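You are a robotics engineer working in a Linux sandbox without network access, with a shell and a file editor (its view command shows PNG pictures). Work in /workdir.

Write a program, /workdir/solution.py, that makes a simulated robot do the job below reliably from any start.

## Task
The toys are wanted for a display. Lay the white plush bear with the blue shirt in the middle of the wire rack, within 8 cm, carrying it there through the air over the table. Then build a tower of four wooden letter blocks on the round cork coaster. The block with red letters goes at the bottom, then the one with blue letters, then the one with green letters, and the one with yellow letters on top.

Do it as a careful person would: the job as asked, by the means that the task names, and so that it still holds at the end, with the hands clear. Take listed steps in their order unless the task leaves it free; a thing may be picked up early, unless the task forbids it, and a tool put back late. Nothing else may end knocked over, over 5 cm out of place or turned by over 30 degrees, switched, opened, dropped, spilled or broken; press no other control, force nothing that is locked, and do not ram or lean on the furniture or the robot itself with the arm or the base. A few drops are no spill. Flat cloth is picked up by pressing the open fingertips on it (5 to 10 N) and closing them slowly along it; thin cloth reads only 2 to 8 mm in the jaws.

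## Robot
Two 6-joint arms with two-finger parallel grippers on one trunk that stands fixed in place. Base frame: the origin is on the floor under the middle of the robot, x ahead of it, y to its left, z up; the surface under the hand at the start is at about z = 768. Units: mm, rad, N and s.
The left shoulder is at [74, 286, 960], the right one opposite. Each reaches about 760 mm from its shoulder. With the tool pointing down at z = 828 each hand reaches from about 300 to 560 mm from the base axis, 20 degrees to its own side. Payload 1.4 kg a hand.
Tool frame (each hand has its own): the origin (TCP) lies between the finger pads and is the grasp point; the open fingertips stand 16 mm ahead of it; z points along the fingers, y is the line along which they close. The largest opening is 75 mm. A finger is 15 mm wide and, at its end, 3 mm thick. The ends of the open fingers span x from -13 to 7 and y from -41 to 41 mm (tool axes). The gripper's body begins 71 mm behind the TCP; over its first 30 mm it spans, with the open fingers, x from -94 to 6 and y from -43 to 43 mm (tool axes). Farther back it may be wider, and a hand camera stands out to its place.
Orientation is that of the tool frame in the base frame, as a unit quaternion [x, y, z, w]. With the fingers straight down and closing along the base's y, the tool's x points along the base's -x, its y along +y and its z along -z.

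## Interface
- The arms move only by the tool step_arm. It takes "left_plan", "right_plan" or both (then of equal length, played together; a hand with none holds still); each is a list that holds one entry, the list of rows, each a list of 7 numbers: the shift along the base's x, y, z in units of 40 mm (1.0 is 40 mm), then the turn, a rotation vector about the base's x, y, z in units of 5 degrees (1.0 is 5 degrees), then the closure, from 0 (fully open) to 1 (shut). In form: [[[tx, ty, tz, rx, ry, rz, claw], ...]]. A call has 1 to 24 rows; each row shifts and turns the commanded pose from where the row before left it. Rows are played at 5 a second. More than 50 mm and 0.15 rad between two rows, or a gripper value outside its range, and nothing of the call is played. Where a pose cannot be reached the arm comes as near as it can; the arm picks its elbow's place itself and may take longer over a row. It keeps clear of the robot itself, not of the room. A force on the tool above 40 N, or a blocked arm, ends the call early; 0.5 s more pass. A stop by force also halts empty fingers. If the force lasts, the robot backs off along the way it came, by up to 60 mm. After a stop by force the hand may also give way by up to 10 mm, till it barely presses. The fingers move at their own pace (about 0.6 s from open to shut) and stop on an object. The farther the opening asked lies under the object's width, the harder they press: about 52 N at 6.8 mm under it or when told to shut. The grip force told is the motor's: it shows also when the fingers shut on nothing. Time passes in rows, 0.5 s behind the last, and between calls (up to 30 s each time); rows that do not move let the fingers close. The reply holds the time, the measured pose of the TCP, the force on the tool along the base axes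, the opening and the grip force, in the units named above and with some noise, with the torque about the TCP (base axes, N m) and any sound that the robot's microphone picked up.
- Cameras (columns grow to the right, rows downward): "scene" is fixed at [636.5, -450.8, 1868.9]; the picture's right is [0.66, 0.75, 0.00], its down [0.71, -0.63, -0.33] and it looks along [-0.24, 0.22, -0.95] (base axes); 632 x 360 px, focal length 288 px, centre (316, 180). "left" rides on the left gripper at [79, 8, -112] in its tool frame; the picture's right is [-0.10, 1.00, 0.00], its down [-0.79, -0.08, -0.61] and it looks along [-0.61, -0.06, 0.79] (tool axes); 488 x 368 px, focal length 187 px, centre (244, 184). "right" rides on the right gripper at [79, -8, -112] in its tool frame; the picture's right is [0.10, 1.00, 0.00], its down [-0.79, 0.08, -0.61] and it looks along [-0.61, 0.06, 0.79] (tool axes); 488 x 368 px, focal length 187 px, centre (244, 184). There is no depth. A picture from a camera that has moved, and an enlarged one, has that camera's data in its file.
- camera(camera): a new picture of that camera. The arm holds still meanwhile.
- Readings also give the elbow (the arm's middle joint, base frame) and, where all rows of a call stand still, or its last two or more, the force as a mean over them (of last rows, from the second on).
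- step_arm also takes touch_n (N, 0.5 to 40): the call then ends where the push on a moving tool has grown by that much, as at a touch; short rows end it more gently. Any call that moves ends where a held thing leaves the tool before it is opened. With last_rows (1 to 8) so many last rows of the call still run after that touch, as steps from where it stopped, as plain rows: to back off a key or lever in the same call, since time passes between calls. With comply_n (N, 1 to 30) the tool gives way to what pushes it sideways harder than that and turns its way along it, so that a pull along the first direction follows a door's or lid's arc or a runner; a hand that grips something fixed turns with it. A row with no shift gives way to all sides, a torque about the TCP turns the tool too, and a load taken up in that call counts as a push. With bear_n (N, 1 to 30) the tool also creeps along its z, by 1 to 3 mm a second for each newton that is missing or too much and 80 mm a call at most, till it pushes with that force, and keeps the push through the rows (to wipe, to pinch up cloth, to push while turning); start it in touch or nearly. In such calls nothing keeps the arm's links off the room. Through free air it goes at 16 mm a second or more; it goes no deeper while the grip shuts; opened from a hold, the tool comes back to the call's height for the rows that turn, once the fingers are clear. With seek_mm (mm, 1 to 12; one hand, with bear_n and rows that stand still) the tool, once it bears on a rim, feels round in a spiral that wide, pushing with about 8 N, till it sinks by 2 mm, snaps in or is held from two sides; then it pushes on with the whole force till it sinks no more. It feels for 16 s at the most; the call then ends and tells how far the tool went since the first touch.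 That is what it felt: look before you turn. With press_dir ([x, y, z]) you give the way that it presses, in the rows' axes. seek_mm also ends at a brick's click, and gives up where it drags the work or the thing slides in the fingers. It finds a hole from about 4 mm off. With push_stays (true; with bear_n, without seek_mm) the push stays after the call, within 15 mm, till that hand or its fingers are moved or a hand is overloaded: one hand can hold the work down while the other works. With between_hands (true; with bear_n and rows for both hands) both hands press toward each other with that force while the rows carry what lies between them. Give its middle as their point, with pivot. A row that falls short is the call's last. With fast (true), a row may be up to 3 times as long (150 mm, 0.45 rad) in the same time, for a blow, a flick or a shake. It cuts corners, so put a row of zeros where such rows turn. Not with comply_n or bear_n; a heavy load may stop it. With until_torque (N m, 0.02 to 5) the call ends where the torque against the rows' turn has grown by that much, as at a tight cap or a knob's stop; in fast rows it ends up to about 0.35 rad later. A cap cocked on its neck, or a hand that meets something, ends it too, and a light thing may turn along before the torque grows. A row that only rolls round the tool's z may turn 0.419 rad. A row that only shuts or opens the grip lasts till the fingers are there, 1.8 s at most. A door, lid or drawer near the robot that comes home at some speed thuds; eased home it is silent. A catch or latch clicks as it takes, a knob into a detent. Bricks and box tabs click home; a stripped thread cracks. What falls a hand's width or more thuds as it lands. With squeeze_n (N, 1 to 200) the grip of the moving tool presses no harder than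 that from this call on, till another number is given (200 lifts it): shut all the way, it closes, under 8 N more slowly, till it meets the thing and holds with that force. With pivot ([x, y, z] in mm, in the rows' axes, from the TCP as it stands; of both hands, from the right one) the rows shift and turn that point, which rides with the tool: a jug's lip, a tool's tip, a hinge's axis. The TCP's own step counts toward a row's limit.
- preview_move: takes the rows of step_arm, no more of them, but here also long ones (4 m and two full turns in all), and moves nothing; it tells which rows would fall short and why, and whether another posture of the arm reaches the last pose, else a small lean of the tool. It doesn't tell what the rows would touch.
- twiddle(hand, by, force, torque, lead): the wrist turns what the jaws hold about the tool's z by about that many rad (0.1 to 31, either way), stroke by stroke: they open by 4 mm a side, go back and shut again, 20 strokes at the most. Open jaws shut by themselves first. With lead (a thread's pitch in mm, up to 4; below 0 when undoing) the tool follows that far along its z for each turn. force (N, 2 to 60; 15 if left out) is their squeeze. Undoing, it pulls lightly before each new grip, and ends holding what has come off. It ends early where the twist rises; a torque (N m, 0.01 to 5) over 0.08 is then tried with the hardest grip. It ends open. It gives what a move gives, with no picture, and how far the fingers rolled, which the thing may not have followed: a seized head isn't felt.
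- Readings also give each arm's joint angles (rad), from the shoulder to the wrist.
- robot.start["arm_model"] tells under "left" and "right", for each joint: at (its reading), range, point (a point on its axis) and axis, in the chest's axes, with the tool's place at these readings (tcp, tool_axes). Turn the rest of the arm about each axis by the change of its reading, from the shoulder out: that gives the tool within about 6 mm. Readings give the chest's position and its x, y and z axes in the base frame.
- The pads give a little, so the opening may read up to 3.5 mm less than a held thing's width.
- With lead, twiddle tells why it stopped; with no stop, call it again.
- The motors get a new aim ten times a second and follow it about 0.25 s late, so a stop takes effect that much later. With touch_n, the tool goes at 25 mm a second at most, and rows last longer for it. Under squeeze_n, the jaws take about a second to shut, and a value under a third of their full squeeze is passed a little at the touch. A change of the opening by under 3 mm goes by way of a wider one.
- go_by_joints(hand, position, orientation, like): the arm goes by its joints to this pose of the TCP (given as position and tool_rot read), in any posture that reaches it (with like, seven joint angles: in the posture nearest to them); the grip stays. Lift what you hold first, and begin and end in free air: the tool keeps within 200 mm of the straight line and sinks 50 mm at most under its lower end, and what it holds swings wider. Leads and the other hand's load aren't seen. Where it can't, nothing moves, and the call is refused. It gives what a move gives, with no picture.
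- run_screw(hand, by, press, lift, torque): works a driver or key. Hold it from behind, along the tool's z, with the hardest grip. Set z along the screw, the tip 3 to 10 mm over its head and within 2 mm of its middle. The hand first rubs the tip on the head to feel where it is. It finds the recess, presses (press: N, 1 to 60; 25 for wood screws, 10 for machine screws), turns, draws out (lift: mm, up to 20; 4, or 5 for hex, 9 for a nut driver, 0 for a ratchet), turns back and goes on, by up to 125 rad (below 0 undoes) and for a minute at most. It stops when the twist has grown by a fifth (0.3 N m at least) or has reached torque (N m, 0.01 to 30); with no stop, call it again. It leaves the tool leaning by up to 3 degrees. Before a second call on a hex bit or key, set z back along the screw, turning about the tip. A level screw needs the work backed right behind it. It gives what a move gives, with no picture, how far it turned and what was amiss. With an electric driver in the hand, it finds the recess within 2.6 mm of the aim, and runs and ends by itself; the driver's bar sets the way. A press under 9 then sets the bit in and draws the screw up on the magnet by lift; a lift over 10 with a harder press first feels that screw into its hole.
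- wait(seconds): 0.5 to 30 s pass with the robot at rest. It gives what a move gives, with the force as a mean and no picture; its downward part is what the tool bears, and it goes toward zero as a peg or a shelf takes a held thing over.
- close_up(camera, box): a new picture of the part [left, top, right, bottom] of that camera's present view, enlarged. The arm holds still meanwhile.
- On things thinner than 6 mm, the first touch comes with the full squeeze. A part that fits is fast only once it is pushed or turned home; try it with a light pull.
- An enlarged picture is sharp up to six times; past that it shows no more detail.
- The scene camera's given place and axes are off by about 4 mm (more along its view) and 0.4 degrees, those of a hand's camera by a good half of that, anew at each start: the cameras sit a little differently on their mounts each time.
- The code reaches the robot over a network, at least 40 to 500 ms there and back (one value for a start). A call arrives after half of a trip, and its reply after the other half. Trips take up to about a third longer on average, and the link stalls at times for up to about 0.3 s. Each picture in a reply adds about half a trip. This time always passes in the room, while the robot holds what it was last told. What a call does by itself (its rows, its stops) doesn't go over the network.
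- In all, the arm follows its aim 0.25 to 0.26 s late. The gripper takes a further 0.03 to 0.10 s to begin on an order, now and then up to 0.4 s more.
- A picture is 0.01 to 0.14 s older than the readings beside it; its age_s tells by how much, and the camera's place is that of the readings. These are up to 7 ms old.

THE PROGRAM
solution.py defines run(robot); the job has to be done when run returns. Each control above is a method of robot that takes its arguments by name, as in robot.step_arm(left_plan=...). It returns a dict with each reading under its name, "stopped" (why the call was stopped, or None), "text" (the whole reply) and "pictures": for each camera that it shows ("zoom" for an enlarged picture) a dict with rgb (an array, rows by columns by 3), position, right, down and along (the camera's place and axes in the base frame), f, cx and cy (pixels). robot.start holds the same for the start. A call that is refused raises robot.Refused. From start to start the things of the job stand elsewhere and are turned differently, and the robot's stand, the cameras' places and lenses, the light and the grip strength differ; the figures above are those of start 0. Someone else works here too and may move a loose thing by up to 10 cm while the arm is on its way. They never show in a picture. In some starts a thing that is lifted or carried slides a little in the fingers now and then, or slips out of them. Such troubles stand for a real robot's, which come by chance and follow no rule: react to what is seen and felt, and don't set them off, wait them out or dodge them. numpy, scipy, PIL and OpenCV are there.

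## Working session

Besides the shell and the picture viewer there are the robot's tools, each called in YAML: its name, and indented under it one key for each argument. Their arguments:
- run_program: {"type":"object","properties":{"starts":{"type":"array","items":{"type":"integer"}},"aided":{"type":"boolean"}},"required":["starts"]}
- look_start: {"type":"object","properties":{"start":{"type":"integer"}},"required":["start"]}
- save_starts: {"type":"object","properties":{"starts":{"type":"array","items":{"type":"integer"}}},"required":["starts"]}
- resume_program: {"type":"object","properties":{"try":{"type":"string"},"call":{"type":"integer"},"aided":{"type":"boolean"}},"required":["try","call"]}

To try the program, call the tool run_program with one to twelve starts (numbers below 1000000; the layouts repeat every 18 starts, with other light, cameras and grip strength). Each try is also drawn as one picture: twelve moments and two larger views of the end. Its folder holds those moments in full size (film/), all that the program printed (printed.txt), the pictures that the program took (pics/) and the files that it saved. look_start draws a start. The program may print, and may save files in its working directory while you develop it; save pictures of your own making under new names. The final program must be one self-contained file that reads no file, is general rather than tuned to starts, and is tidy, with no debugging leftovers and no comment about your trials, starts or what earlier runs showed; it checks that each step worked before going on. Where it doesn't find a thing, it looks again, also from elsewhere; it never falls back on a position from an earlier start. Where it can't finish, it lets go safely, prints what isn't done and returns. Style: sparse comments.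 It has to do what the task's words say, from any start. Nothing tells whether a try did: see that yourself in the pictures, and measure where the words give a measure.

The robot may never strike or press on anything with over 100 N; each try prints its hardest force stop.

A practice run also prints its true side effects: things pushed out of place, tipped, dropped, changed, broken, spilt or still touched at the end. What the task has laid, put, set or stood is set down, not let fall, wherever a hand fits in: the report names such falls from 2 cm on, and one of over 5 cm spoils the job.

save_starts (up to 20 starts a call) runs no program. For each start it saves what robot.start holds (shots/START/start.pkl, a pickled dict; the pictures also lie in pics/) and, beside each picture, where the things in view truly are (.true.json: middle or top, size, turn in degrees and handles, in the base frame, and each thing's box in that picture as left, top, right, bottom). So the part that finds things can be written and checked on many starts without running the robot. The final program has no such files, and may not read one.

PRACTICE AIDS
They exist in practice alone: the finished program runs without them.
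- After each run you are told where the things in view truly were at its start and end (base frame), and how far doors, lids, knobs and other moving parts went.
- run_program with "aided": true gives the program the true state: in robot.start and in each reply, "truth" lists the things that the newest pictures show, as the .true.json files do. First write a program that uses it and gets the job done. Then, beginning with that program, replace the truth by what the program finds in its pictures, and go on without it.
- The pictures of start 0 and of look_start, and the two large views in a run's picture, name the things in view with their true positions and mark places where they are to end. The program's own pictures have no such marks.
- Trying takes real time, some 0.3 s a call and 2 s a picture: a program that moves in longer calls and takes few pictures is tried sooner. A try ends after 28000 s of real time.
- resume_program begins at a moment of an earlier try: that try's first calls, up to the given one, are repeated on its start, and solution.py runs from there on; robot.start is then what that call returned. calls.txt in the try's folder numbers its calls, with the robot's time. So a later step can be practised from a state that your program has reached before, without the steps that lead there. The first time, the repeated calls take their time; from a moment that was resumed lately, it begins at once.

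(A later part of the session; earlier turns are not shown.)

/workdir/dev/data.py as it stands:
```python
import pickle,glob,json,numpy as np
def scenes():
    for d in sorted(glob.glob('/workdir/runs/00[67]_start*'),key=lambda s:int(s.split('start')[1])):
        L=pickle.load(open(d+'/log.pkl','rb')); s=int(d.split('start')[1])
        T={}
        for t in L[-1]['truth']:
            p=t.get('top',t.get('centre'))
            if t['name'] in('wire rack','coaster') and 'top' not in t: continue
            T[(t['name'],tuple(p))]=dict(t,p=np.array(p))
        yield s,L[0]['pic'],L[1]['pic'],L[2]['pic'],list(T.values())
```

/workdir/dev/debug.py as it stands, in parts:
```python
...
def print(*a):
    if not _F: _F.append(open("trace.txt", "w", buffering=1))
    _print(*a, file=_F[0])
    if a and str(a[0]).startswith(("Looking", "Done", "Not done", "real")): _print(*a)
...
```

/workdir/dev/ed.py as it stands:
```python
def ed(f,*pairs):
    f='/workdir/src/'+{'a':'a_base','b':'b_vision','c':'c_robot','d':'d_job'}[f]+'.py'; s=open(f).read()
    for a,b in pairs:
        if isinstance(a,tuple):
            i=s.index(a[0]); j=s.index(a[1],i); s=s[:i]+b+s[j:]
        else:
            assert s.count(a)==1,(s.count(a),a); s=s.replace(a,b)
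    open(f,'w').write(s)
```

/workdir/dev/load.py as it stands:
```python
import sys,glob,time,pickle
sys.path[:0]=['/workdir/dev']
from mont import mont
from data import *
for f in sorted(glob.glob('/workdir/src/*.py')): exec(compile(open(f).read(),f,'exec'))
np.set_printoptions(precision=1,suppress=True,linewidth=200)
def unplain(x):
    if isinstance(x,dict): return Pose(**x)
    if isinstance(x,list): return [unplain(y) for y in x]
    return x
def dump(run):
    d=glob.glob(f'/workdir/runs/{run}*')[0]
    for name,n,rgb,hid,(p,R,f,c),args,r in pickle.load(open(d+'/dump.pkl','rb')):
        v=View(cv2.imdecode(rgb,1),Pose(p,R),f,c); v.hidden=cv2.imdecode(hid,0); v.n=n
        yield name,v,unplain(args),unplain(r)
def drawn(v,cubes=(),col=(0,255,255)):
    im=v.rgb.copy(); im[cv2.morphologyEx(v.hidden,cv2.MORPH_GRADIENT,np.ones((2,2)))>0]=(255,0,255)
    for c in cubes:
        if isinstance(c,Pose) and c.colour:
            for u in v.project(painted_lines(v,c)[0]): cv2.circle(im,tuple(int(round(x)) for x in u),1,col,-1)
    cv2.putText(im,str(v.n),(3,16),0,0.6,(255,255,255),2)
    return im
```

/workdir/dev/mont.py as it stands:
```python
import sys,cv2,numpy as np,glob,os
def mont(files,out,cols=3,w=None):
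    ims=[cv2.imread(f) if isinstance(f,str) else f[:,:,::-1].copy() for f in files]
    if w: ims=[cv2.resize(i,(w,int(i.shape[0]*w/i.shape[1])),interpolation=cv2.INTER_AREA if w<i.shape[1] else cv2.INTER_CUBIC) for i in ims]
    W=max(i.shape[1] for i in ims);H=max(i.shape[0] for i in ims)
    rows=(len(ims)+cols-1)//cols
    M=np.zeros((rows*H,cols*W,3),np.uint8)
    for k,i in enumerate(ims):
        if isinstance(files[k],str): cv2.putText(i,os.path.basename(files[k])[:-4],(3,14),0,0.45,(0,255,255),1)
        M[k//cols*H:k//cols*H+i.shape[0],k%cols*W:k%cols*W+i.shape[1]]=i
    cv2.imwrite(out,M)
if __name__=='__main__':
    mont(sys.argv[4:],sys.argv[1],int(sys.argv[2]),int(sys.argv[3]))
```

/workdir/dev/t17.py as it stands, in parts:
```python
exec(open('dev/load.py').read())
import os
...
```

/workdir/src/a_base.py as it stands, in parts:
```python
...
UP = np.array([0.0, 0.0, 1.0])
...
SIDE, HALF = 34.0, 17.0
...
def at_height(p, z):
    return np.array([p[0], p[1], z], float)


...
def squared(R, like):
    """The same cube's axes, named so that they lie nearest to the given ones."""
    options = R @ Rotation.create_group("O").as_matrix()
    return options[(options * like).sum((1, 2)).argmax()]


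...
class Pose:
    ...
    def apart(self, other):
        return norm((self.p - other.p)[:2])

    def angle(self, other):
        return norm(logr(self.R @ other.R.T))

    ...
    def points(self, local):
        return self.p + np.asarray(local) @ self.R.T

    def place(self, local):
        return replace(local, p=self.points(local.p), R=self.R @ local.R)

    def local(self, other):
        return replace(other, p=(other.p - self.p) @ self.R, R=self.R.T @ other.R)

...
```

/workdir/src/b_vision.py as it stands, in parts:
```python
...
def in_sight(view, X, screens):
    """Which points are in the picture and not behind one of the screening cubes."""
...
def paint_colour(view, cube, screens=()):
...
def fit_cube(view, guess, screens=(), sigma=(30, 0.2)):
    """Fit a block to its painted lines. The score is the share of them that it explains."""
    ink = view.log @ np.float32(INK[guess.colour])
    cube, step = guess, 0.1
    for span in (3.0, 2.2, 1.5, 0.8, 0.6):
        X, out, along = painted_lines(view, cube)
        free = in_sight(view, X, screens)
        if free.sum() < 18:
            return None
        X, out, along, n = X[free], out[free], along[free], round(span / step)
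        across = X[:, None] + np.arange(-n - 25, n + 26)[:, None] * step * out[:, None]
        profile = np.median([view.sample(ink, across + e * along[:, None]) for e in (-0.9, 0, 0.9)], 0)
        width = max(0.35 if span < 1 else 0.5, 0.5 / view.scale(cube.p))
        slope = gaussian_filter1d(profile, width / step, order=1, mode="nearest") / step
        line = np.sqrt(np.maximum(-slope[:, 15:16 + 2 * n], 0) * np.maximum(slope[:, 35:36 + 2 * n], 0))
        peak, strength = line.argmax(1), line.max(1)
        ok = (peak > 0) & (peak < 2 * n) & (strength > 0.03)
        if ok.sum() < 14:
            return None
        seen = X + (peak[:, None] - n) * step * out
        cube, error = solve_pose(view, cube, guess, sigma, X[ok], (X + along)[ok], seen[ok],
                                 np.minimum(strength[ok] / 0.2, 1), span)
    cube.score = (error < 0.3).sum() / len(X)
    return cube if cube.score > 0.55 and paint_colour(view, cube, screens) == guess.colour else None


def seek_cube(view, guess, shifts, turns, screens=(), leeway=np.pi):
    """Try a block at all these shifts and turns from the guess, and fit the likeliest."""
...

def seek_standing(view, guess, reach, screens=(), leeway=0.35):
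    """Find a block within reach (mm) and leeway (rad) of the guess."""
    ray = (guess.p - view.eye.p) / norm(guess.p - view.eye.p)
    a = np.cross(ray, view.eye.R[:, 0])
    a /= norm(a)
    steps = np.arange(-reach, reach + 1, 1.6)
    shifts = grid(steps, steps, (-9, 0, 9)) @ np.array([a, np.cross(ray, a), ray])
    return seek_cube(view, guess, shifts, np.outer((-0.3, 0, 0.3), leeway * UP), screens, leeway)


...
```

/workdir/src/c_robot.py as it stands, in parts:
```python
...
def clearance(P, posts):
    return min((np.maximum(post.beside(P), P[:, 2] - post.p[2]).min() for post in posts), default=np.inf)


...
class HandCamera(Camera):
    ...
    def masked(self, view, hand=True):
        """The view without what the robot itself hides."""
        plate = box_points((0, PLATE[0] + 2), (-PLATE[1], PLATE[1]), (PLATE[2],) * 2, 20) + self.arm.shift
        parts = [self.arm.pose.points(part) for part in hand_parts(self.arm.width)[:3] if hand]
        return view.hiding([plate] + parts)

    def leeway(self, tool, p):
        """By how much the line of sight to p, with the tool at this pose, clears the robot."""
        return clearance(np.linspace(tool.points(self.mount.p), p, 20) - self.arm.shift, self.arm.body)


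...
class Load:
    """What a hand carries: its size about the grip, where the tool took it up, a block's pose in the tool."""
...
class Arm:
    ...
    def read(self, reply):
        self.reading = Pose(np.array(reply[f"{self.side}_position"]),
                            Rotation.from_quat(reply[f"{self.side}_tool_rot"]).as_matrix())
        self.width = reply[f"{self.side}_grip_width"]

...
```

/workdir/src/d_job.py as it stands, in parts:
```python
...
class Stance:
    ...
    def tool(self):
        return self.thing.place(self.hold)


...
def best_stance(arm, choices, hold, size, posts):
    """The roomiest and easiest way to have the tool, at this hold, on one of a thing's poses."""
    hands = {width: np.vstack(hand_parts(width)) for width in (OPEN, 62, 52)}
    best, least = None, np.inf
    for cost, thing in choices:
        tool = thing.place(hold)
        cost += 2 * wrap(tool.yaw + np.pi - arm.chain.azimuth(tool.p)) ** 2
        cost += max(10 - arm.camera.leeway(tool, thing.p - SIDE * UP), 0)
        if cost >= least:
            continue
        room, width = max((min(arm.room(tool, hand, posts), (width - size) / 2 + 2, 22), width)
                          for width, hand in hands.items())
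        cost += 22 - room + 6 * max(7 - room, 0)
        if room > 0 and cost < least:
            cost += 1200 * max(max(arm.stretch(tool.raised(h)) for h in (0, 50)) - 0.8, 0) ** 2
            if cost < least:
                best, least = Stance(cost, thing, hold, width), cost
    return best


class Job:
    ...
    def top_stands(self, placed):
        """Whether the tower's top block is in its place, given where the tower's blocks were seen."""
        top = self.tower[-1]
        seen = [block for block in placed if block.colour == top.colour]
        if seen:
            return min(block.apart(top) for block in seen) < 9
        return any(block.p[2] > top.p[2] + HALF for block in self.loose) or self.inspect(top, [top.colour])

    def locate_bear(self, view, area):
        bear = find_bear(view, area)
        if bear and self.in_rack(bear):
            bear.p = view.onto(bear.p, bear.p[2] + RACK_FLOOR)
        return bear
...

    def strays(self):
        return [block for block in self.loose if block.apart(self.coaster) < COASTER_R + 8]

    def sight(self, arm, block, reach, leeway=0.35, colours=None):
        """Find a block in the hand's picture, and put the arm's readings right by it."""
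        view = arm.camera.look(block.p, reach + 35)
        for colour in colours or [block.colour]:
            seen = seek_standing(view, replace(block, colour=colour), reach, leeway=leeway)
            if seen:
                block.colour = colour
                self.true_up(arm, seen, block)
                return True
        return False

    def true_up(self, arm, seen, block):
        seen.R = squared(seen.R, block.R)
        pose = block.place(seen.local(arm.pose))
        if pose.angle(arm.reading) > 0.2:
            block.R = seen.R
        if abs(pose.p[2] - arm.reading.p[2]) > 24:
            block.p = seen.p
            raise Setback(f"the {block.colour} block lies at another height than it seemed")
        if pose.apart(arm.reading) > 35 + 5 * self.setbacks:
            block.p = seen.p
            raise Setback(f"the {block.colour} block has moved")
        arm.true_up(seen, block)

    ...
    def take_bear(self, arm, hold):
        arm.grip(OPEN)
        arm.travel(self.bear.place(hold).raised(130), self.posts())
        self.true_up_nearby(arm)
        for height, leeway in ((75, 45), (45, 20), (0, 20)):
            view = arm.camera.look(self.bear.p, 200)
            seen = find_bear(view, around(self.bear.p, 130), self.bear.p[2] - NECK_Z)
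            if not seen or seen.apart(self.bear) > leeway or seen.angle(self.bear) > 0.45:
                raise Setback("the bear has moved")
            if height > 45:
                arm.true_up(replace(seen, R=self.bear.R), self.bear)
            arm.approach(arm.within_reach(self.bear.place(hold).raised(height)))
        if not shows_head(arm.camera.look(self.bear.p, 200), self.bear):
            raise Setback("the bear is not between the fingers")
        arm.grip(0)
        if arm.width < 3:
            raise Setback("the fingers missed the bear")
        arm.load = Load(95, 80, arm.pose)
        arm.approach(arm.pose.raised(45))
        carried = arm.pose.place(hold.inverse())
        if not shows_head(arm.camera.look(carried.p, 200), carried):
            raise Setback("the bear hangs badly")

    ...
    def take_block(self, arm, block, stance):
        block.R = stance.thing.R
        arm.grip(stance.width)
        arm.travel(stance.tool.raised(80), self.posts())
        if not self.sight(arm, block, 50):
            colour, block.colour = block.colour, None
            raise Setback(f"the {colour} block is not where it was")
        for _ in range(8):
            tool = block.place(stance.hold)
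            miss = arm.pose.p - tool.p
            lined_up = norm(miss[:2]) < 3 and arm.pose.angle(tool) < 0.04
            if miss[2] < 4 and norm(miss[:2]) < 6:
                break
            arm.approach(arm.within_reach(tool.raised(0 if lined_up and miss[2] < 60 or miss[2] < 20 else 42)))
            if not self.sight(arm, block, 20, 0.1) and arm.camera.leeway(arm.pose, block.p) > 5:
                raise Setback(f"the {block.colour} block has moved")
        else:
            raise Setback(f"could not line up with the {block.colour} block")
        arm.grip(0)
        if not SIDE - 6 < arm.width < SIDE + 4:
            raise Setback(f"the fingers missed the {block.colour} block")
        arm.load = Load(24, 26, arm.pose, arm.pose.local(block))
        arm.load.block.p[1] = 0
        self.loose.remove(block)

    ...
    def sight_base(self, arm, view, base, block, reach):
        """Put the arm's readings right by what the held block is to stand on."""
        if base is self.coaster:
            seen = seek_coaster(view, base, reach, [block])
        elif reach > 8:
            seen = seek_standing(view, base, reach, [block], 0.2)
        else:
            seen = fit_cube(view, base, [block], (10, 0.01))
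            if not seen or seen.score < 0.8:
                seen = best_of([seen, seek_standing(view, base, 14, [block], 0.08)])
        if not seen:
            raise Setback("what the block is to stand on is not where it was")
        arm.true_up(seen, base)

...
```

View /workdir/tmp/m.png

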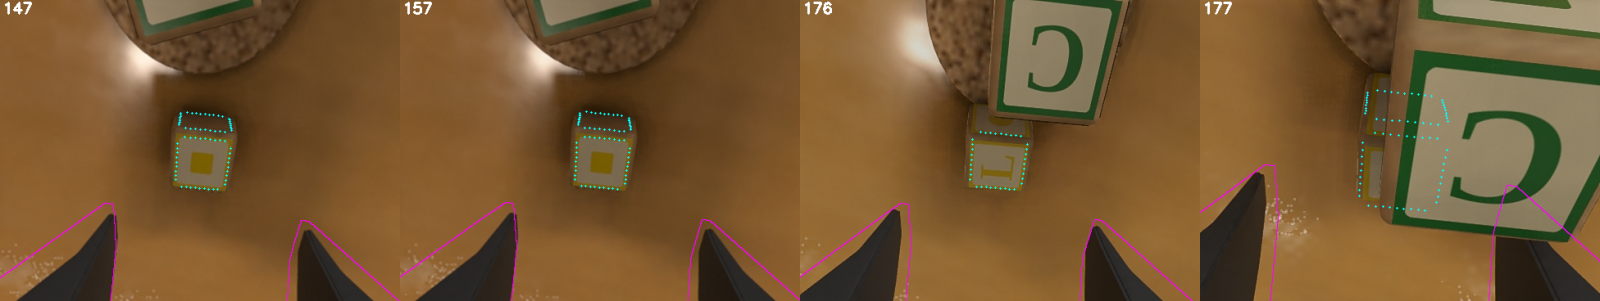

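```bash
cd /workdir && cat > /tmp/e.py <<'E'
exec(open('/workdir/dev/ed.py').read())
ed('b',
('''    cube.score = (error < 0.3).sum() / len(X)
    return cube if cube.score > 0.55 and paint_colour(view, cube, screens) == guess.colour else None
''','''    cube.score = (error < 0.3).sum() / len(X)
    frontal = (np.cross(out, along) @ (view.eye.p - cube.p)) ** 2
    sure = max(cube.score, frontal[ok] @ (error < 0.3) / frontal.sum() - 0.15) > 0.55
    return cube if sure and paint_colour(view, cube, screens) == guess.colour else None
'''))
ed('c',
('''    def leeway(self, tool, p):
        """By how much the line of sight to p, with the tool at this pose, clears the robot."""
        return clearance(np.linspace(tool.points(self.mount.p), p, 20) - self.arm.shift, self.arm.body)
''','''    def sight_line(self, tool, p):
        return np.linspace(tool.points(self.mount.p), p, 20)
'''))
ed('d',
('''        cost += max(10 - arm.camera.leeway(tool, thing.p - SIDE * UP), 0)
''','''        for height, screens in ((-SIDE, arm.body), (10, posts)):
            cost += max(10 - clearance(arm.camera.sight_line(tool, thing.p + height * UP), screens), 0)
'''),
('''        if seen:
            return min(block.apart(top) for block in seen) < 9
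''','''        if seen:
            nearest = min(seen, key=top.apart)
            if nearest.apart(top) > 9:
                return False
            if nearest.score > 0.7:
                top.p, top.R = at_height(nearest.p, top.p[2]), squared(nearest.R, top.R)
            return True
'''),
('''        for colour in colours or [block.colour]:
            seen = seek_standing(view, replace(block, colour=colour), reach, leeway=leeway)
''','''        for colour in colours or [block.colour]:
            seen = seek_standing(view, replace(block, colour=colour), reach, self.others(block), leeway)
'''),
('''    def strays(self):''','''    def others(self, block):
        return [other for other in self.loose + self.tower if other is not block and other.apart(block) < 130]

    def strays(self):'''),
('''        pose = block.place(seen.local(arm.pose))
        if pose.angle(arm.reading) > 0.2:
            block.R = seen.R
''','''        if seen.angle(block) > 0.14:
            block.R = seen.R
        pose = block.place(seen.local(arm.pose))
'''),
('''            if not self.sight(arm, block, 20, 0.1) and arm.camera.leeway(arm.pose, block.p) > 5:
''','''            in_view = in_sight(arm.camera.masked(arm.camera.whole, hand=False), block.p, self.others(block))
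            if not self.sight(arm, block, 20, 0.1) and in_view:
'''),
('seek_standing(view, base, reach, [block], 0.2)','seek_standing(view, base, reach, [block])'),
('Load(95, 80,','Load(95, 60,'),
)
E
python3 /tmp/e.py; cat > /tmp/r.py <<'E'
exec(open('dev/load.py').read())
from multiprocessing import Pool
def one(d):
    out=[]
    for name,v,a,r in dump(d[5:]):
        if name=='seek_standing' and (r is None or a[1]>=50):
            g,reach=a[:2]; n=seek_standing(v,g,reach,*a[2:])
            if (n is None)!=(r is None) or r is None: out.append((d[-2:],v.n,g.colour,reach,'old',r is not None,'new',n and (n.p-g.p,round(float(n.score),2),round(np.degrees(n.angle(g)),1))))
            if r is not None:
                far=replace(g,p=g.p+[45,45,0]); f=seek_standing(v,far,20)
                if f and f.apart(r)>3: out.append(('FALSE',d[-2:],v.n,g.colour,f.p-r.p,f.score))
    return out
for o in Pool(2).map(one,sorted(glob.glob('runs/01[45]_*'))):
    for x in o: print(*x)
E
time python3 /tmp/r.py
```

```text
54 55 blue 20 old False new None
55 17 blue 56.32537489308165 old False new None
55 39 blue 56.11822988000879 old False new None
55 61 blue 56.477643933612434 old False new None
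55 83 blue 56.33183509070382 old False new None
55 110 red 20 old False new None
64 147 blue 20 old False new None
66 116 blue 50 old False new None
70 17 blue 54.84740619110126 old False new None
71 19 blue 60.490876475278725 old False new None
71 48 red 20 old False new None
77 16 blue 56.411573902617526 old False new None
00 147 yellow 50 old False new (array([-0.6, -0.3,  0.3]), 0.5, np.float64(0.6))
00 157 yellow 50 old False new (array([-0.7,  0.2,  0.3]), 0.5, np.float64(1.2))
00 167 yellow 50 old False new (array([-0.3,  0.1,  0.8]), 0.51, np.float64(1.1))
00 177 yellow 50 old False new (array([-0.4,  0.4,  0.3]), 0.53, np.float64(1.5))
00 187 yellow 50 old False new (array([-0.5, -0.2,  0.4]), 0.5, np.float64(0.7))
00 197 yellow 50 old False new (array([-1.2,  0.3,  0.6]), 0.5, np.float64(0.7))
03 88 blue 20 old False new None
03 177 yellow 20 old False new None
03 188 yellow 20 old False new None
03 203 green 22 old False new None
03 218 green 22 old False new None
03 239 green 14 old False new None
04 60 red 20 old False new None
04 115 blue 50 old False new None
real	0m53.699s
user	1m27.993s
sys	0m11.415s
```

```bash
cd /workdir; wc -l src/*.py dev/*.py; cat src/a_base.py
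```

```text
   183 src/a_base.py
   306 src/b_vision.py
   309 src/c_robot.py
   504 src/d_job.py
    28 dev/c1.py
    12 dev/c2.py
    30 dev/c3.py
    27 dev/c4.py
    22 dev/c5.py
    54 dev/collect_base.py
    10 dev/data.py
    67 dev/debug.py
     8 dev/ed.py
    35 dev/kin.py
    22 dev/load.py
    13 dev/mont.py
     5 dev/show.py
    28 dev/stress.py
    16 dev/sum.py
    18 dev/t1.py
    23 dev/t10.py
     7 dev/t11.py
    21 dev/t12.py
    14 dev/t13.py
    32 dev/t14.py
    15 dev/t15.py
    11 dev/t16.py
    32 dev/t17.py
    31 dev/t2.py
    17 dev/t3.py
    29 dev/t4.py
    13 dev/t5.py
     9 dev/t6.py
    10 dev/t7.py
    13 dev/t8.py
     7 dev/t9.py
   129 dev/v0.py
  2110 total
"""Lay the plush bear in the wire rack, then stack four letter blocks on the coaster."""
import copy
from contextlib import suppress
from dataclasses import dataclass, replace

import cv2
import numpy as np
from scipy.ndimage import gaussian_filter1d, maximum_filter
from scipy.spatial.transform import Rotation

ORDER = ("red", "blue", "green", "yellow")
TABLE = 768.0
UP = np.array([0.0, 0.0, 1.0])
OPEN = 75.0
PLATE = (164.0, 400.0, 853.0)  # front, half width and top of the plate that the arms stand on

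# Parts of the table to search, as (x0, y0, x1, y1).
FRONT, RIGHT_AND_FRONT, IN_REACH = (130, -420, 670, 400), (130, -900, 730, 400), (100, -950, 780, 950)

# Shapes of the things, in mm.
SIDE, HALF = 34.0, 17.0
PANEL, FRAME = 12.65, 13.6  # half widths on a block's face: the pale panel, the painted line round it
COASTER_R, COASTER_H = 50.0, 6.0
RACK_FLOOR, RACK_TOP, RACK_HALF = 10.0, 113.0, (160.0, 143.0)
RACK_WIRES = ((-116, -32, 32, 116), (-97, -12, 12, 97))
NECK_Z = 30.0
# The lying bear as balls (x, y, z, radius) about its neck, with x toward its feet.
SHIRT = ((22, 0, 0, 27), (34, 0, 0, 26), (22, 30, -2, 16), (22, -30, -2, 16), (32, 46, -4, 14), (32, -46, -4, 14))
FUR = ((-36, 0, 6, 38), (54, 0, -6, 21), (74, 14, -8, 14), (74, -14, -8, 14))

# Weights on log(r, g, b) under which a block's paint is darker than its panel and its wood.
INK = {"red": (-0.8, 1, 0), "blue": (1, 0, -0.5), "green": (1, -0.7, 0), "yellow": (1.5, -2.5, 1)}
# log(r, g, b) of the paint less that of the panel.
PAINT = {"red": (-0.25, -1.45, -1.4), "blue": (-1.5, -0.83, -0.1),
         "green": (-1.2, -0.52, -0.92), "yellow": (-0.01, -0.1, -1.25)}


class Setback(Exception):
    """A step did not work out: look again and go on from what is there."""


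# ---------------------------------------------------------------- geometry

def norm(v):
    return float(np.linalg.norm(v))


def rotv(v):
    return cv2.Rodrigues(np.asarray(v, float))[0]


def logr(R):
    return Rotation.from_matrix(R).as_rotvec()


def rotz(a):
    return rotv(a * UP)


def heading(v):
    return float(np.arctan2(v[1], v[0]))


def wrap(a, period=2 * np.pi):
    return (a + period / 2) % period - period / 2


def at_height(p, z):
    return np.array([p[0], p[1], z], float)


def hand_rot(yaw, lean):
    """Fingers down and leaning toward yaw, closing across it."""
    return rotz(yaw) @ rotv([0, -lean, 0]) @ np.diag([-1.0, 1.0, -1.0])


def squared(R, like):
    """The same cube's axes, named so that they lie nearest to the given ones."""
    options = R @ Rotation.create_group("O").as_matrix()
    return options[(options * like).sum((1, 2)).argmax()]


def grid(*axes):
    return np.stack(np.meshgrid(*axes, indexing="ij"), -1).reshape(-1, len(axes))


def around(p, r):
    return p[0] - r, p[1] - r, p[0] + r, p[1] + r


@dataclass(eq=False)
class Pose:
    """Where a thing, a tool or a camera is; for a thing also how well it was seen."""
    p: np.ndarray
    R: np.ndarray
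    score: float = 0.0
    colour: str = None

    @property
    def yaw(self):
        return heading(self.R[:, 0])

    def apart(self, other):
        return norm((self.p - other.p)[:2])

    def angle(self, other):
        return norm(logr(self.R @ other.R.T))

    def raised(self, by):
        return replace(self, p=self.p + by * UP)

    def turned(self, by):
        return replace(self, R=self.R @ rotz(by))

    def points(self, local):
        return self.p + np.asarray(local) @ self.R.T

    def place(self, local):
        return replace(local, p=self.points(local.p), R=self.R @ local.R)

    def local(self, other):
        return replace(other, p=(other.p - self.p) @ self.R, R=self.R.T @ other.R)

    def inverse(self):
        return Pose(-self.p @ self.R, self.R.T)


class View:
    """A picture with its camera."""

    def __init__(self, rgb, eye, f, centre):
        self.rgb, self.eye, self.f, self.centre = rgb, eye, f, centre
        self.log = np.log(rgb.astype(np.float32) + 20)
        self.size = np.array(rgb.shape[1::-1])
        self.hidden = np.zeros(rgb.shape[:2], np.uint8)

    @classmethod
    def of(cls, picture):
        axes = Rotation.from_matrix(np.column_stack([picture[k] for k in ("right", "down", "along")]))
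        eye = Pose(np.array(picture["position"], float), axes.as_matrix())
        return cls(np.asarray(picture["rgb"]), eye, picture["f"], np.array([picture["cx"], picture["cy"]]) - 0.5)

    def project(self, P):
        d = (P - self.eye.p) @ self.eye.R
        return self.centre + self.f * d[..., :2] / np.maximum(d[..., 2:], 1)

    def scale(self, p):
        return self.f / max((p - self.eye.p) @ self.eye.R[:, 2], 1)

    def shows(self, P, margin=0):
        uv = self.project(P)
        u, v = np.moveaxis(np.clip(uv, 0, self.size - 1).astype(int), -1, 0)
        return ((uv >= margin) & (uv <= self.size - 1 - margin)).all(-1) & (self.hidden[v, u] == 0)

    def hiding(self, shapes):
        """The same view with just what lies behind these convex shapes hidden."""
        view = copy.copy(self)
        view.hidden = np.zeros_like(self.hidden)
        for points in shapes:
            ahead = points[(points - self.eye.p) @ self.eye.R[:, 2] > 5]
            if len(ahead):
                cv2.fillConvexPoly(view.hidden, cv2.convexHull(self.project(ahead).astype(np.int32)), 1)
        return view

    def sample(self, img, P):
        uv = self.project(P).astype(np.float32)
        rows = uv.reshape(-1, uv.shape[-2], 2)
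        out = cv2.remap(img, rows, None, cv2.INTER_LINEAR, borderMode=cv2.BORDER_REPLICATE)
        return out.reshape(uv.shape[:-1] + img.shape[2:])

    def from_above(self, area, z, res):
        """The log picture laid on the level z over area (x0, y0, x1, y1), and the place of each pixel."""
        x, y = np.arange(area[0], area[2], res), np.arange(area[1], area[3], res)
        P = np.stack(np.broadcast_arrays(x[None, :], y[:, None], float(z)), -1)
        shrink = min(self.scale(P.mean((0, 1))) * res, 12)
        img = cv2.GaussianBlur(self.log, (0, 0), 0.35 * shrink) if shrink > 1.5 else self.log
        return self.sample(img, P), P

    def onto(self, p, z):
        """Where the line of sight through p meets the level z."""
        return self.eye.p + (p - self.eye.p) * (z - self.eye.p[2]) / (p[2] - self.eye.p[2])
```

```bash
cd /workdir; cat src/b_vision.py
```

```text
# ---------------------------------------------------------------- seeing

def filtered(img, kernel):
    return cv2.filter2D(img.astype(np.float32), -1, kernel.astype(np.float32), borderType=cv2.BORDER_CONSTANT)


def blurred(img, sigma):
    return cv2.GaussianBlur(img, (0, 0), sigma)


def kernel_axes(reach, res, yaw=0.0):
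    n = int(reach / res) + 1
    y, x = np.mgrid[-n:n + 1, -n:n + 1] * res
    return x * np.cos(yaw) + y * np.sin(yaw), y * np.cos(yaw) - x * np.sin(yaw)


def unit_sum(mask):
    return mask / mask.sum()


def best_of(things):
    return max(filter(None, things), key=lambda thing: thing.score, default=None)


def best_pixel(score):
    return np.unravel_index(score.argmax(), score.shape)


def solve_pose(view, thing, prior, sigma, X, X_along, X_seen, weight, span):
    """Shift and turn a thing so that its edge points X fall on the edges seen at X_seen."""
    tangent = view.project(X_along) - view.project(X)
    normal = tangent[:, ::-1] * [-1, 1] / np.linalg.norm(tangent, axis=1)[:, None] / view.scale(thing.p)
    seen, local = view.project(X_seen), (X - thing.p) @ thing.R
    p, R, stiffness = thing.p, thing.R, np.repeat(sigma, 3) ** -2.0
    for i in range(5):
        Y = p + local @ R.T
        c = (Y - view.eye.p) @ view.eye.R
        error = ((seen - view.project(Y)) * normal).sum(1)
        G = (np.c_[normal, -(normal * c[:, :2]).sum(1) / c[:, 2]] * view.f / c[:, 2:]) @ view.eye.R.T
        J = np.c_[G, np.cross(Y - p, G)]
        w = weight / (1 + (error / max(span * 0.6 * 0.75 ** i, 0.2)) ** 2) ** 2 / (0.3 * span) ** 2
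        pull = stiffness * np.r_[prior.p - p, logr(prior.R @ R.T)]
        step = np.linalg.solve(J.T @ (J * w[:, None]) + np.diag(stiffness), J.T @ (w * error) + pull)
        p, R = p + step[:3], rotv(step[3:]) @ R
    return Pose(p, R, colour=thing.colour), np.abs(error)


# For each of a cube's 24 painted lines: its face's normal, the way out from the face's middle, its own way.
LINES = np.array([(a * np.eye(3)[i], b * np.eye(3)[j], np.eye(3)[3 - i - j])
                  for i in range(3) for j in range(3) if i != j for a in (1, -1) for b in (1, -1)])


def painted_lines(view, cube, count=9):
    """Points on the lines that face the camera, with the ways out and along at each."""
    normal, out, along = (LINES @ cube.R.T).transpose(1, 0, 2)
    ray = view.eye.p - cube.p - HALF * normal
    facing = (ray * normal).sum(1) > 0.2 * np.linalg.norm(ray, axis=1)
    normal, out, along = (np.repeat(v[facing], count, 0) for v in (normal, out, along))
    t = np.tile(np.linspace(-10, 10, count), facing.sum())[:, None]
    return cube.p + HALF * normal + FRAME * out + t * along, out, along


def in_sight(view, X, screens):
    """Which points are in the picture and not behind one of the screening cubes."""
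    free = view.shows(X, 4)
    for cube in screens:
        start, ray = (view.eye.p - cube.p) @ cube.R, (X - view.eye.p) @ cube.R + 1e-9
        a, b = (-HALF - 1 - start) / ray, (HALF + 1 - start) / ray
        enter, leave = np.minimum(a, b).max(-1), np.maximum(a, b).min(-1)
        free &= ~((enter < leave) & (enter < 0.98))
    return free


def paint_colour(view, cube, screens=()):
    X, out, _ = painted_lines(view, cube)
    free = in_sight(view, X, screens)
    if free.sum() < 6:
        return None
    paint = np.median((view.sample(view.log, X) - view.sample(view.log, X - 2.6 * out))[free], 0)
    likeness = {c: paint @ PAINT[c] / norm(PAINT[c]) / max(norm(paint), 1e-6) for c in ORDER}
    colour = max(likeness, key=likeness.get)
    return colour if likeness[colour] > 0.93 and norm(paint) > 0.15 else None


def fit_cube(view, guess, screens=(), sigma=(30, 0.2)):
    """Fit a block to its painted lines. The score is the share of them that it explains."""
    ink = view.log @ np.float32(INK[guess.colour])
    cube, step = guess, 0.1
    for span in (3.0, 2.2, 1.5, 0.8, 0.6):
        X, out, along = painted_lines(view, cube)
        free = in_sight(view, X, screens)
        if free.sum() < 18:
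            return None
        X, out, along, n = X[free], out[free], along[free], round(span / step)
        across = X[:, None] + np.arange(-n - 25, n + 26)[:, None] * step * out[:, None]
        profile = np.median([view.sample(ink, across + e * along[:, None]) for e in (-0.9, 0, 0.9)], 0)
        width = max(0.35 if span < 1 else 0.5, 0.5 / view.scale(cube.p))
        slope = gaussian_filter1d(profile, width / step, order=1, mode="nearest") / step
        line = np.sqrt(np.maximum(-slope[:, 15:16 + 2 * n], 0) * np.maximum(slope[:, 35:36 + 2 * n], 0))
        peak, strength = line.argmax(1), line.max(1)
        ok = (peak > 0) & (peak < 2 * n) & (strength > 0.03)
        if ok.sum() < 14:
            return None
        seen = X + (peak[:, None] - n) * step * out
        cube, error = solve_pose(view, cube, guess, sigma, X[ok], (X + along)[ok], seen[ok],
                                 np.minimum(strength[ok] / 0.2, 1), span)
    cube.score = (error < 0.3).sum() / len(X)
    frontal = (np.cross(out, along) @ (view.eye.p - cube.p)) ** 2
    sure = max(cube.score, frontal[ok] @ (error < 0.3) / frontal.sum() - 0.15) > 0.55
    return cube if sure and paint_colour(view, cube, screens) == guess.colour else None


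def seek_cube(view, guess, shifts, turns, screens=(), leeway=np.pi):
    """Try a block at all these shifts and turns from the guess, and fit the likeliest."""
    ink = blurred(view.log @ np.float32(INK[guess.colour]), 0.45 * view.scale(guess.p))
    tries = []
    for turn in turns:
        R = rotv(turn) @ guess.R
        X, out, _ = painted_lines(view, Pose(guess.p, R), 3)
        for part in np.array_split(shifts, len(shifts) // 8000 + 1):
            P = X + part[:, None]
            line = view.sample(ink, P)
            depth = np.minimum(view.sample(ink, P - 2.4 * out), view.sample(ink, P + 2.2 * out) + 0.1) - line
            score = (np.clip(depth, -0.1, 0.3) * in_sight(view, P, screens)).sum(1)
            tries += [Pose(guess.p + part[i], R, score[i], guess.colour) for i in np.argsort(-score)[:4]]
    best = None
    for start in sorted(tries, key=lambda t: -t.score)[:6]:
        cube = fit_cube(view, start, screens)
        if cube and cube.angle(guess) < leeway:
            best = best_of([best, cube])
            if best.score > 0.93:
                break
    return best


def seek_standing(view, guess, reach, screens=(), leeway=0.35):
    """Find a block within reach (mm) and leeway (rad) of the guess."""
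    ray = (guess.p - view.eye.p) / norm(guess.p - view.eye.p)
    a = np.cross(ray, view.eye.R[:, 0])
    a /= norm(a)
    steps = np.arange(-reach, reach + 1, 1.6)
    shifts = grid(steps, steps, (-9, 0, 9)) @ np.array([a, np.cross(ray, a), ray])
    return seek_cube(view, guess, shifts, np.outer((-0.3, 0, 0.3), leeway * UP), screens, leeway)


def find_squares(view, area):
    """Places that look like the top of a block: a pale square in a darker rim."""
    res = 1.25
    log, P = view.from_above(area, TABLE + SIDE, res)
    pale = log.min(2)
    best, yaws = np.zeros(pale.shape, np.float32), np.zeros(pale.shape)
    for yaw in np.radians(np.arange(0, 90, 5)):
        sides = []
        for way in (yaw, yaw + np.pi / 2):
            u, v = kernel_axes(12, res, way)
            inner, rim = (unit_sum((abs(v) < 10.5) * np.exp(-((u - r) / 1.1) ** 2)) for r in (-1.25, 1.25))
            edge, out = filtered(pale, inner - rim), rotz(way)[:2, 0] / res
            sides += [(edge, out), (-edge, -out)]
        for half in (12.2, 13.3, 14.5):
            score = np.min([cv2.warpAffine(edge, np.c_[np.eye(2), -half * out], pale.shape[::-1])
                            for edge, out in sides], 0)
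            yaws[score > best] = yaw
            best = np.maximum(best, score)
    best[~view.shows(P, 10)] = 0
    peaks = np.nonzero((best == maximum_filter(best, 21)) & (best > 0.16))
    found = [Pose(p, rotz(yaw), s) for p, yaw, s in zip(P[peaks], yaws[peaks], best[peaks])]
    return sorted(found, key=lambda t: -t.score)[:6]


def identify(view, block, colours):
    """The best fit of a block of any of these colours to a guessed one."""
    fits = [fit_cube(view, replace(block, colour=colour), sigma=(40, 0.1)) for colour in colours]
    return best_of(fit for fit in fits if fit and abs(fit.p[2] - block.p[2]) < 60)


def find_coaster(view, area):
    res = 1.0
    log, P = view.from_above(area, TABLE + COASTER_H, res)
    grey = log.mean(2)
    grain = np.abs(blurred(grey, 0.8) - blurred(grey, 2.5))
    grain = cv2.medianBlur(np.clip(grain * 2000, 0, 255).astype(np.uint8), 9) / 2000
    warm = blurred(log[..., 0] - log[..., 2], 2) > 0.2
    cork = (np.clip((grain - 0.008) / 0.012, 0, 1) * warm * view.shows(P))[::2, ::2]
    r = np.hypot(*kernel_axes(COASTER_R + 16, 2 * res))
    score = filtered(cork, unit_sum((r > 22) & (r < COASTER_R - 2)) - unit_sum((r > COASTER_R + 4) & (r < COASTER_R + 16)))
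    i = best_pixel(score)
    return Pose(P[::2, ::2][i], np.eye(3), score[i]) if score[i] > 0.3 else None


def fit_coaster(view, guess, screens=()):
    """Fit the rim, where the cork's grain ends."""
    grey = view.log.mean(2)
    coaster, step = guess, 0.4
    angles = np.linspace(0, 2 * np.pi, 60, endpoint=False)[:, None] + np.linspace(-0.1, 0.1, 15)
    for span in (8.0, 5.0, 3.0, 2.0):
        out = np.stack([np.cos(angles), np.sin(angles), 0 * angles], -1) @ coaster.R.T
        X = coaster.p + COASTER_R * out
        X -= COASTER_H * coaster.R[:, 2] * (((view.eye.p - X) * out).sum(-1, keepdims=True) > 0)
        n = round(span / step)
        arcs = view.sample(grey, X[:, :, None] + np.arange(-n - 10, n + 11)[:, None] * step * out[:, :, None])
        grain = np.log(np.abs(np.diff(arcs, axis=1)).mean(1) + 0.008)
        edge = -gaussian_filter1d(grain, 1.2 / step, order=1, mode="nearest")[:, 10:-10] / step
        X, out, peak = X[:, 7], out[:, 7], edge.argmax(1)
        free = in_sight(view, X, screens)
        ok = (peak > 0) & (peak < 2 * n) & (edge.max(1) > 0.12) & free
        if ok.sum() < 16:
            return None
        seen = X + (peak[:, None] - n) * step * out
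        coaster, error = solve_pose(view, coaster, guess, (20, 0.03), X[ok], (X + np.cross(UP, out))[ok], seen[ok],
                                    np.ones(ok.sum()), span)
    coaster.score = (error < 1).sum() / max(free.sum(), 30)
    return coaster if coaster.score > 0.45 else None


def seek_coaster(view, guess, reach, screens=()):
    fit = fit_coaster(view, guess, screens)
    if reach > 8 and (not fit or fit.score < 0.8):
        starts = [replace(guess, p=guess.p + 11 * rotz(a)[:, 0]) for a in np.arange(6) * np.pi / 3]
        fit = best_of([fit] + [fit_coaster(view, start, screens) for start in starts])
    return fit


def rack_matches(view, area, yaws):
    """For each yaw, how well the eight wires of the rack's floor fit at each place."""
    res = 2.0
    log, P = view.from_above(area, TABLE + RACK_FLOOR, res)
    wire = sum(np.abs(c - cv2.medianBlur(c, 5)) + np.abs(c - blurred(c, 3))
               for c in (log.mean(2), log[..., 2] - log[..., 0]))
    wire = np.minimum(wire / 0.25, 1) * view.shows(P, 3)
    for yaw in yaws:
        u, v = kernel_axes(200, res, yaw)
        sets = []
        for across, along, wires, length in ((u, v, RACK_WIRES[0], 135), (v, u, RACK_WIRES[1], 150)):
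            off = np.min([abs(across - w) for w in wires], 0) + 99 * (abs(along) > length)
            sets.append(filtered(wire, unit_sum(off < 3) - unit_sum((off > 7) & (off < 13))))
        yield rotz(yaw), P, np.minimum(*sets)


def find_rack(view, area):
    best = best_of(Pose(P[best_pixel(score)], R, score.max())
                   for R, P, score in rack_matches(view, area, np.radians(np.arange(0, 180, 2))))
    return best if best.score > 0.13 else None


def rack_moved(view, area, rack):
    """Whether the wires, as far as they are in sight, fit far better elsewhere than where they were."""
    here = anywhere = 0
    for _, P, score in rack_matches(view, area, rack.yaw + np.linspace(-0.1, 0.1, 7)):
        here = max(here, score[np.linalg.norm(P - rack.p, axis=2) < 20].max())
        anywhere = max(anywhere, score.max())
    return anywhere > 0.08 and here < 0.65 * anywhere


def is_shirt(log):
    return log[..., 0] - log[..., 2] < -0.45


def is_grey(log):
    return abs(log[..., 0] - log[..., 2]) < 0.35


def is_fur(log):
    return is_grey(log) & (log.min(-1) > np.log(70)) & (log.max(-1) < np.log(255))


def distance_to(balls, eye, rays):
    """How far each ray runs till it meets one of the balls."""
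    to, radius = np.array(balls)[:, :3] - eye, np.array(balls)[:, 3]
    along = rays @ to.T
    inside = radius ** 2 - (to ** 2).sum(1) + along ** 2
    return np.where(inside > 0, along - np.sqrt(np.abs(inside)), np.inf).min(-1)


def find_bear(view, area, floor=TABLE):
    """Match the bear's shirt and fur, as they look from the camera."""
    res = 2.0
    log, P = view.from_above(area, floor + NECK_Z, res)
    shown = view.shows(P)
    blue, white = cv2.medianBlur((is_shirt(log) & shown).astype(np.uint8), 3), is_fur(log) & shown
    best = None
    for yaw in np.radians(np.arange(0, 360, 6)):
        u, v = kernel_axes(130, res, yaw)
        eye = (view.eye.p - P.mean((0, 1))) @ rotz(yaw)
        rays = np.dstack([u, v, 0 * u]) - eye
        rays /= np.linalg.norm(rays, axis=2, keepdims=True)
        to_shirt, to_fur = distance_to(SHIRT, eye, rays), distance_to(FUR, eye, rays)
        shirt, fur = to_shirt < to_fur, to_fur < to_shirt
        beside = maximum_filter(shirt | fur, 9) & ~maximum_filter(shirt | fur, 3)
        dressed = filtered(blue, unit_sum(shirt) - unit_sum(fur) - 0.5 * unit_sum(beside))
        furry = filtered(white, unit_sum(fur) - 0.5 * unit_sum(beside))
        score = dressed + furry - 9 * (dressed < 0.35)
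        i = best_pixel(score)
        if best is None or score[i] > best.score:
            best = Pose(P[i], rotz(yaw), score[i])
    return best if best.score > 0.9 else None


def shows_head(view, bear):
    """Whether the bear's head is where it would be."""
    *centre, radius = FUR[0]
    disc = grid(*[np.linspace(-radius, radius, 20)] * 2)
    disc = bear.points(centre) + disc[np.hypot(*disc.T) < 0.85 * radius] @ view.eye.R[:, :2].T
    shown = view.shows(disc)
    return (is_grey(view.sample(view.log, disc)) & shown).sum() > 0.78 * shown.sum()
```

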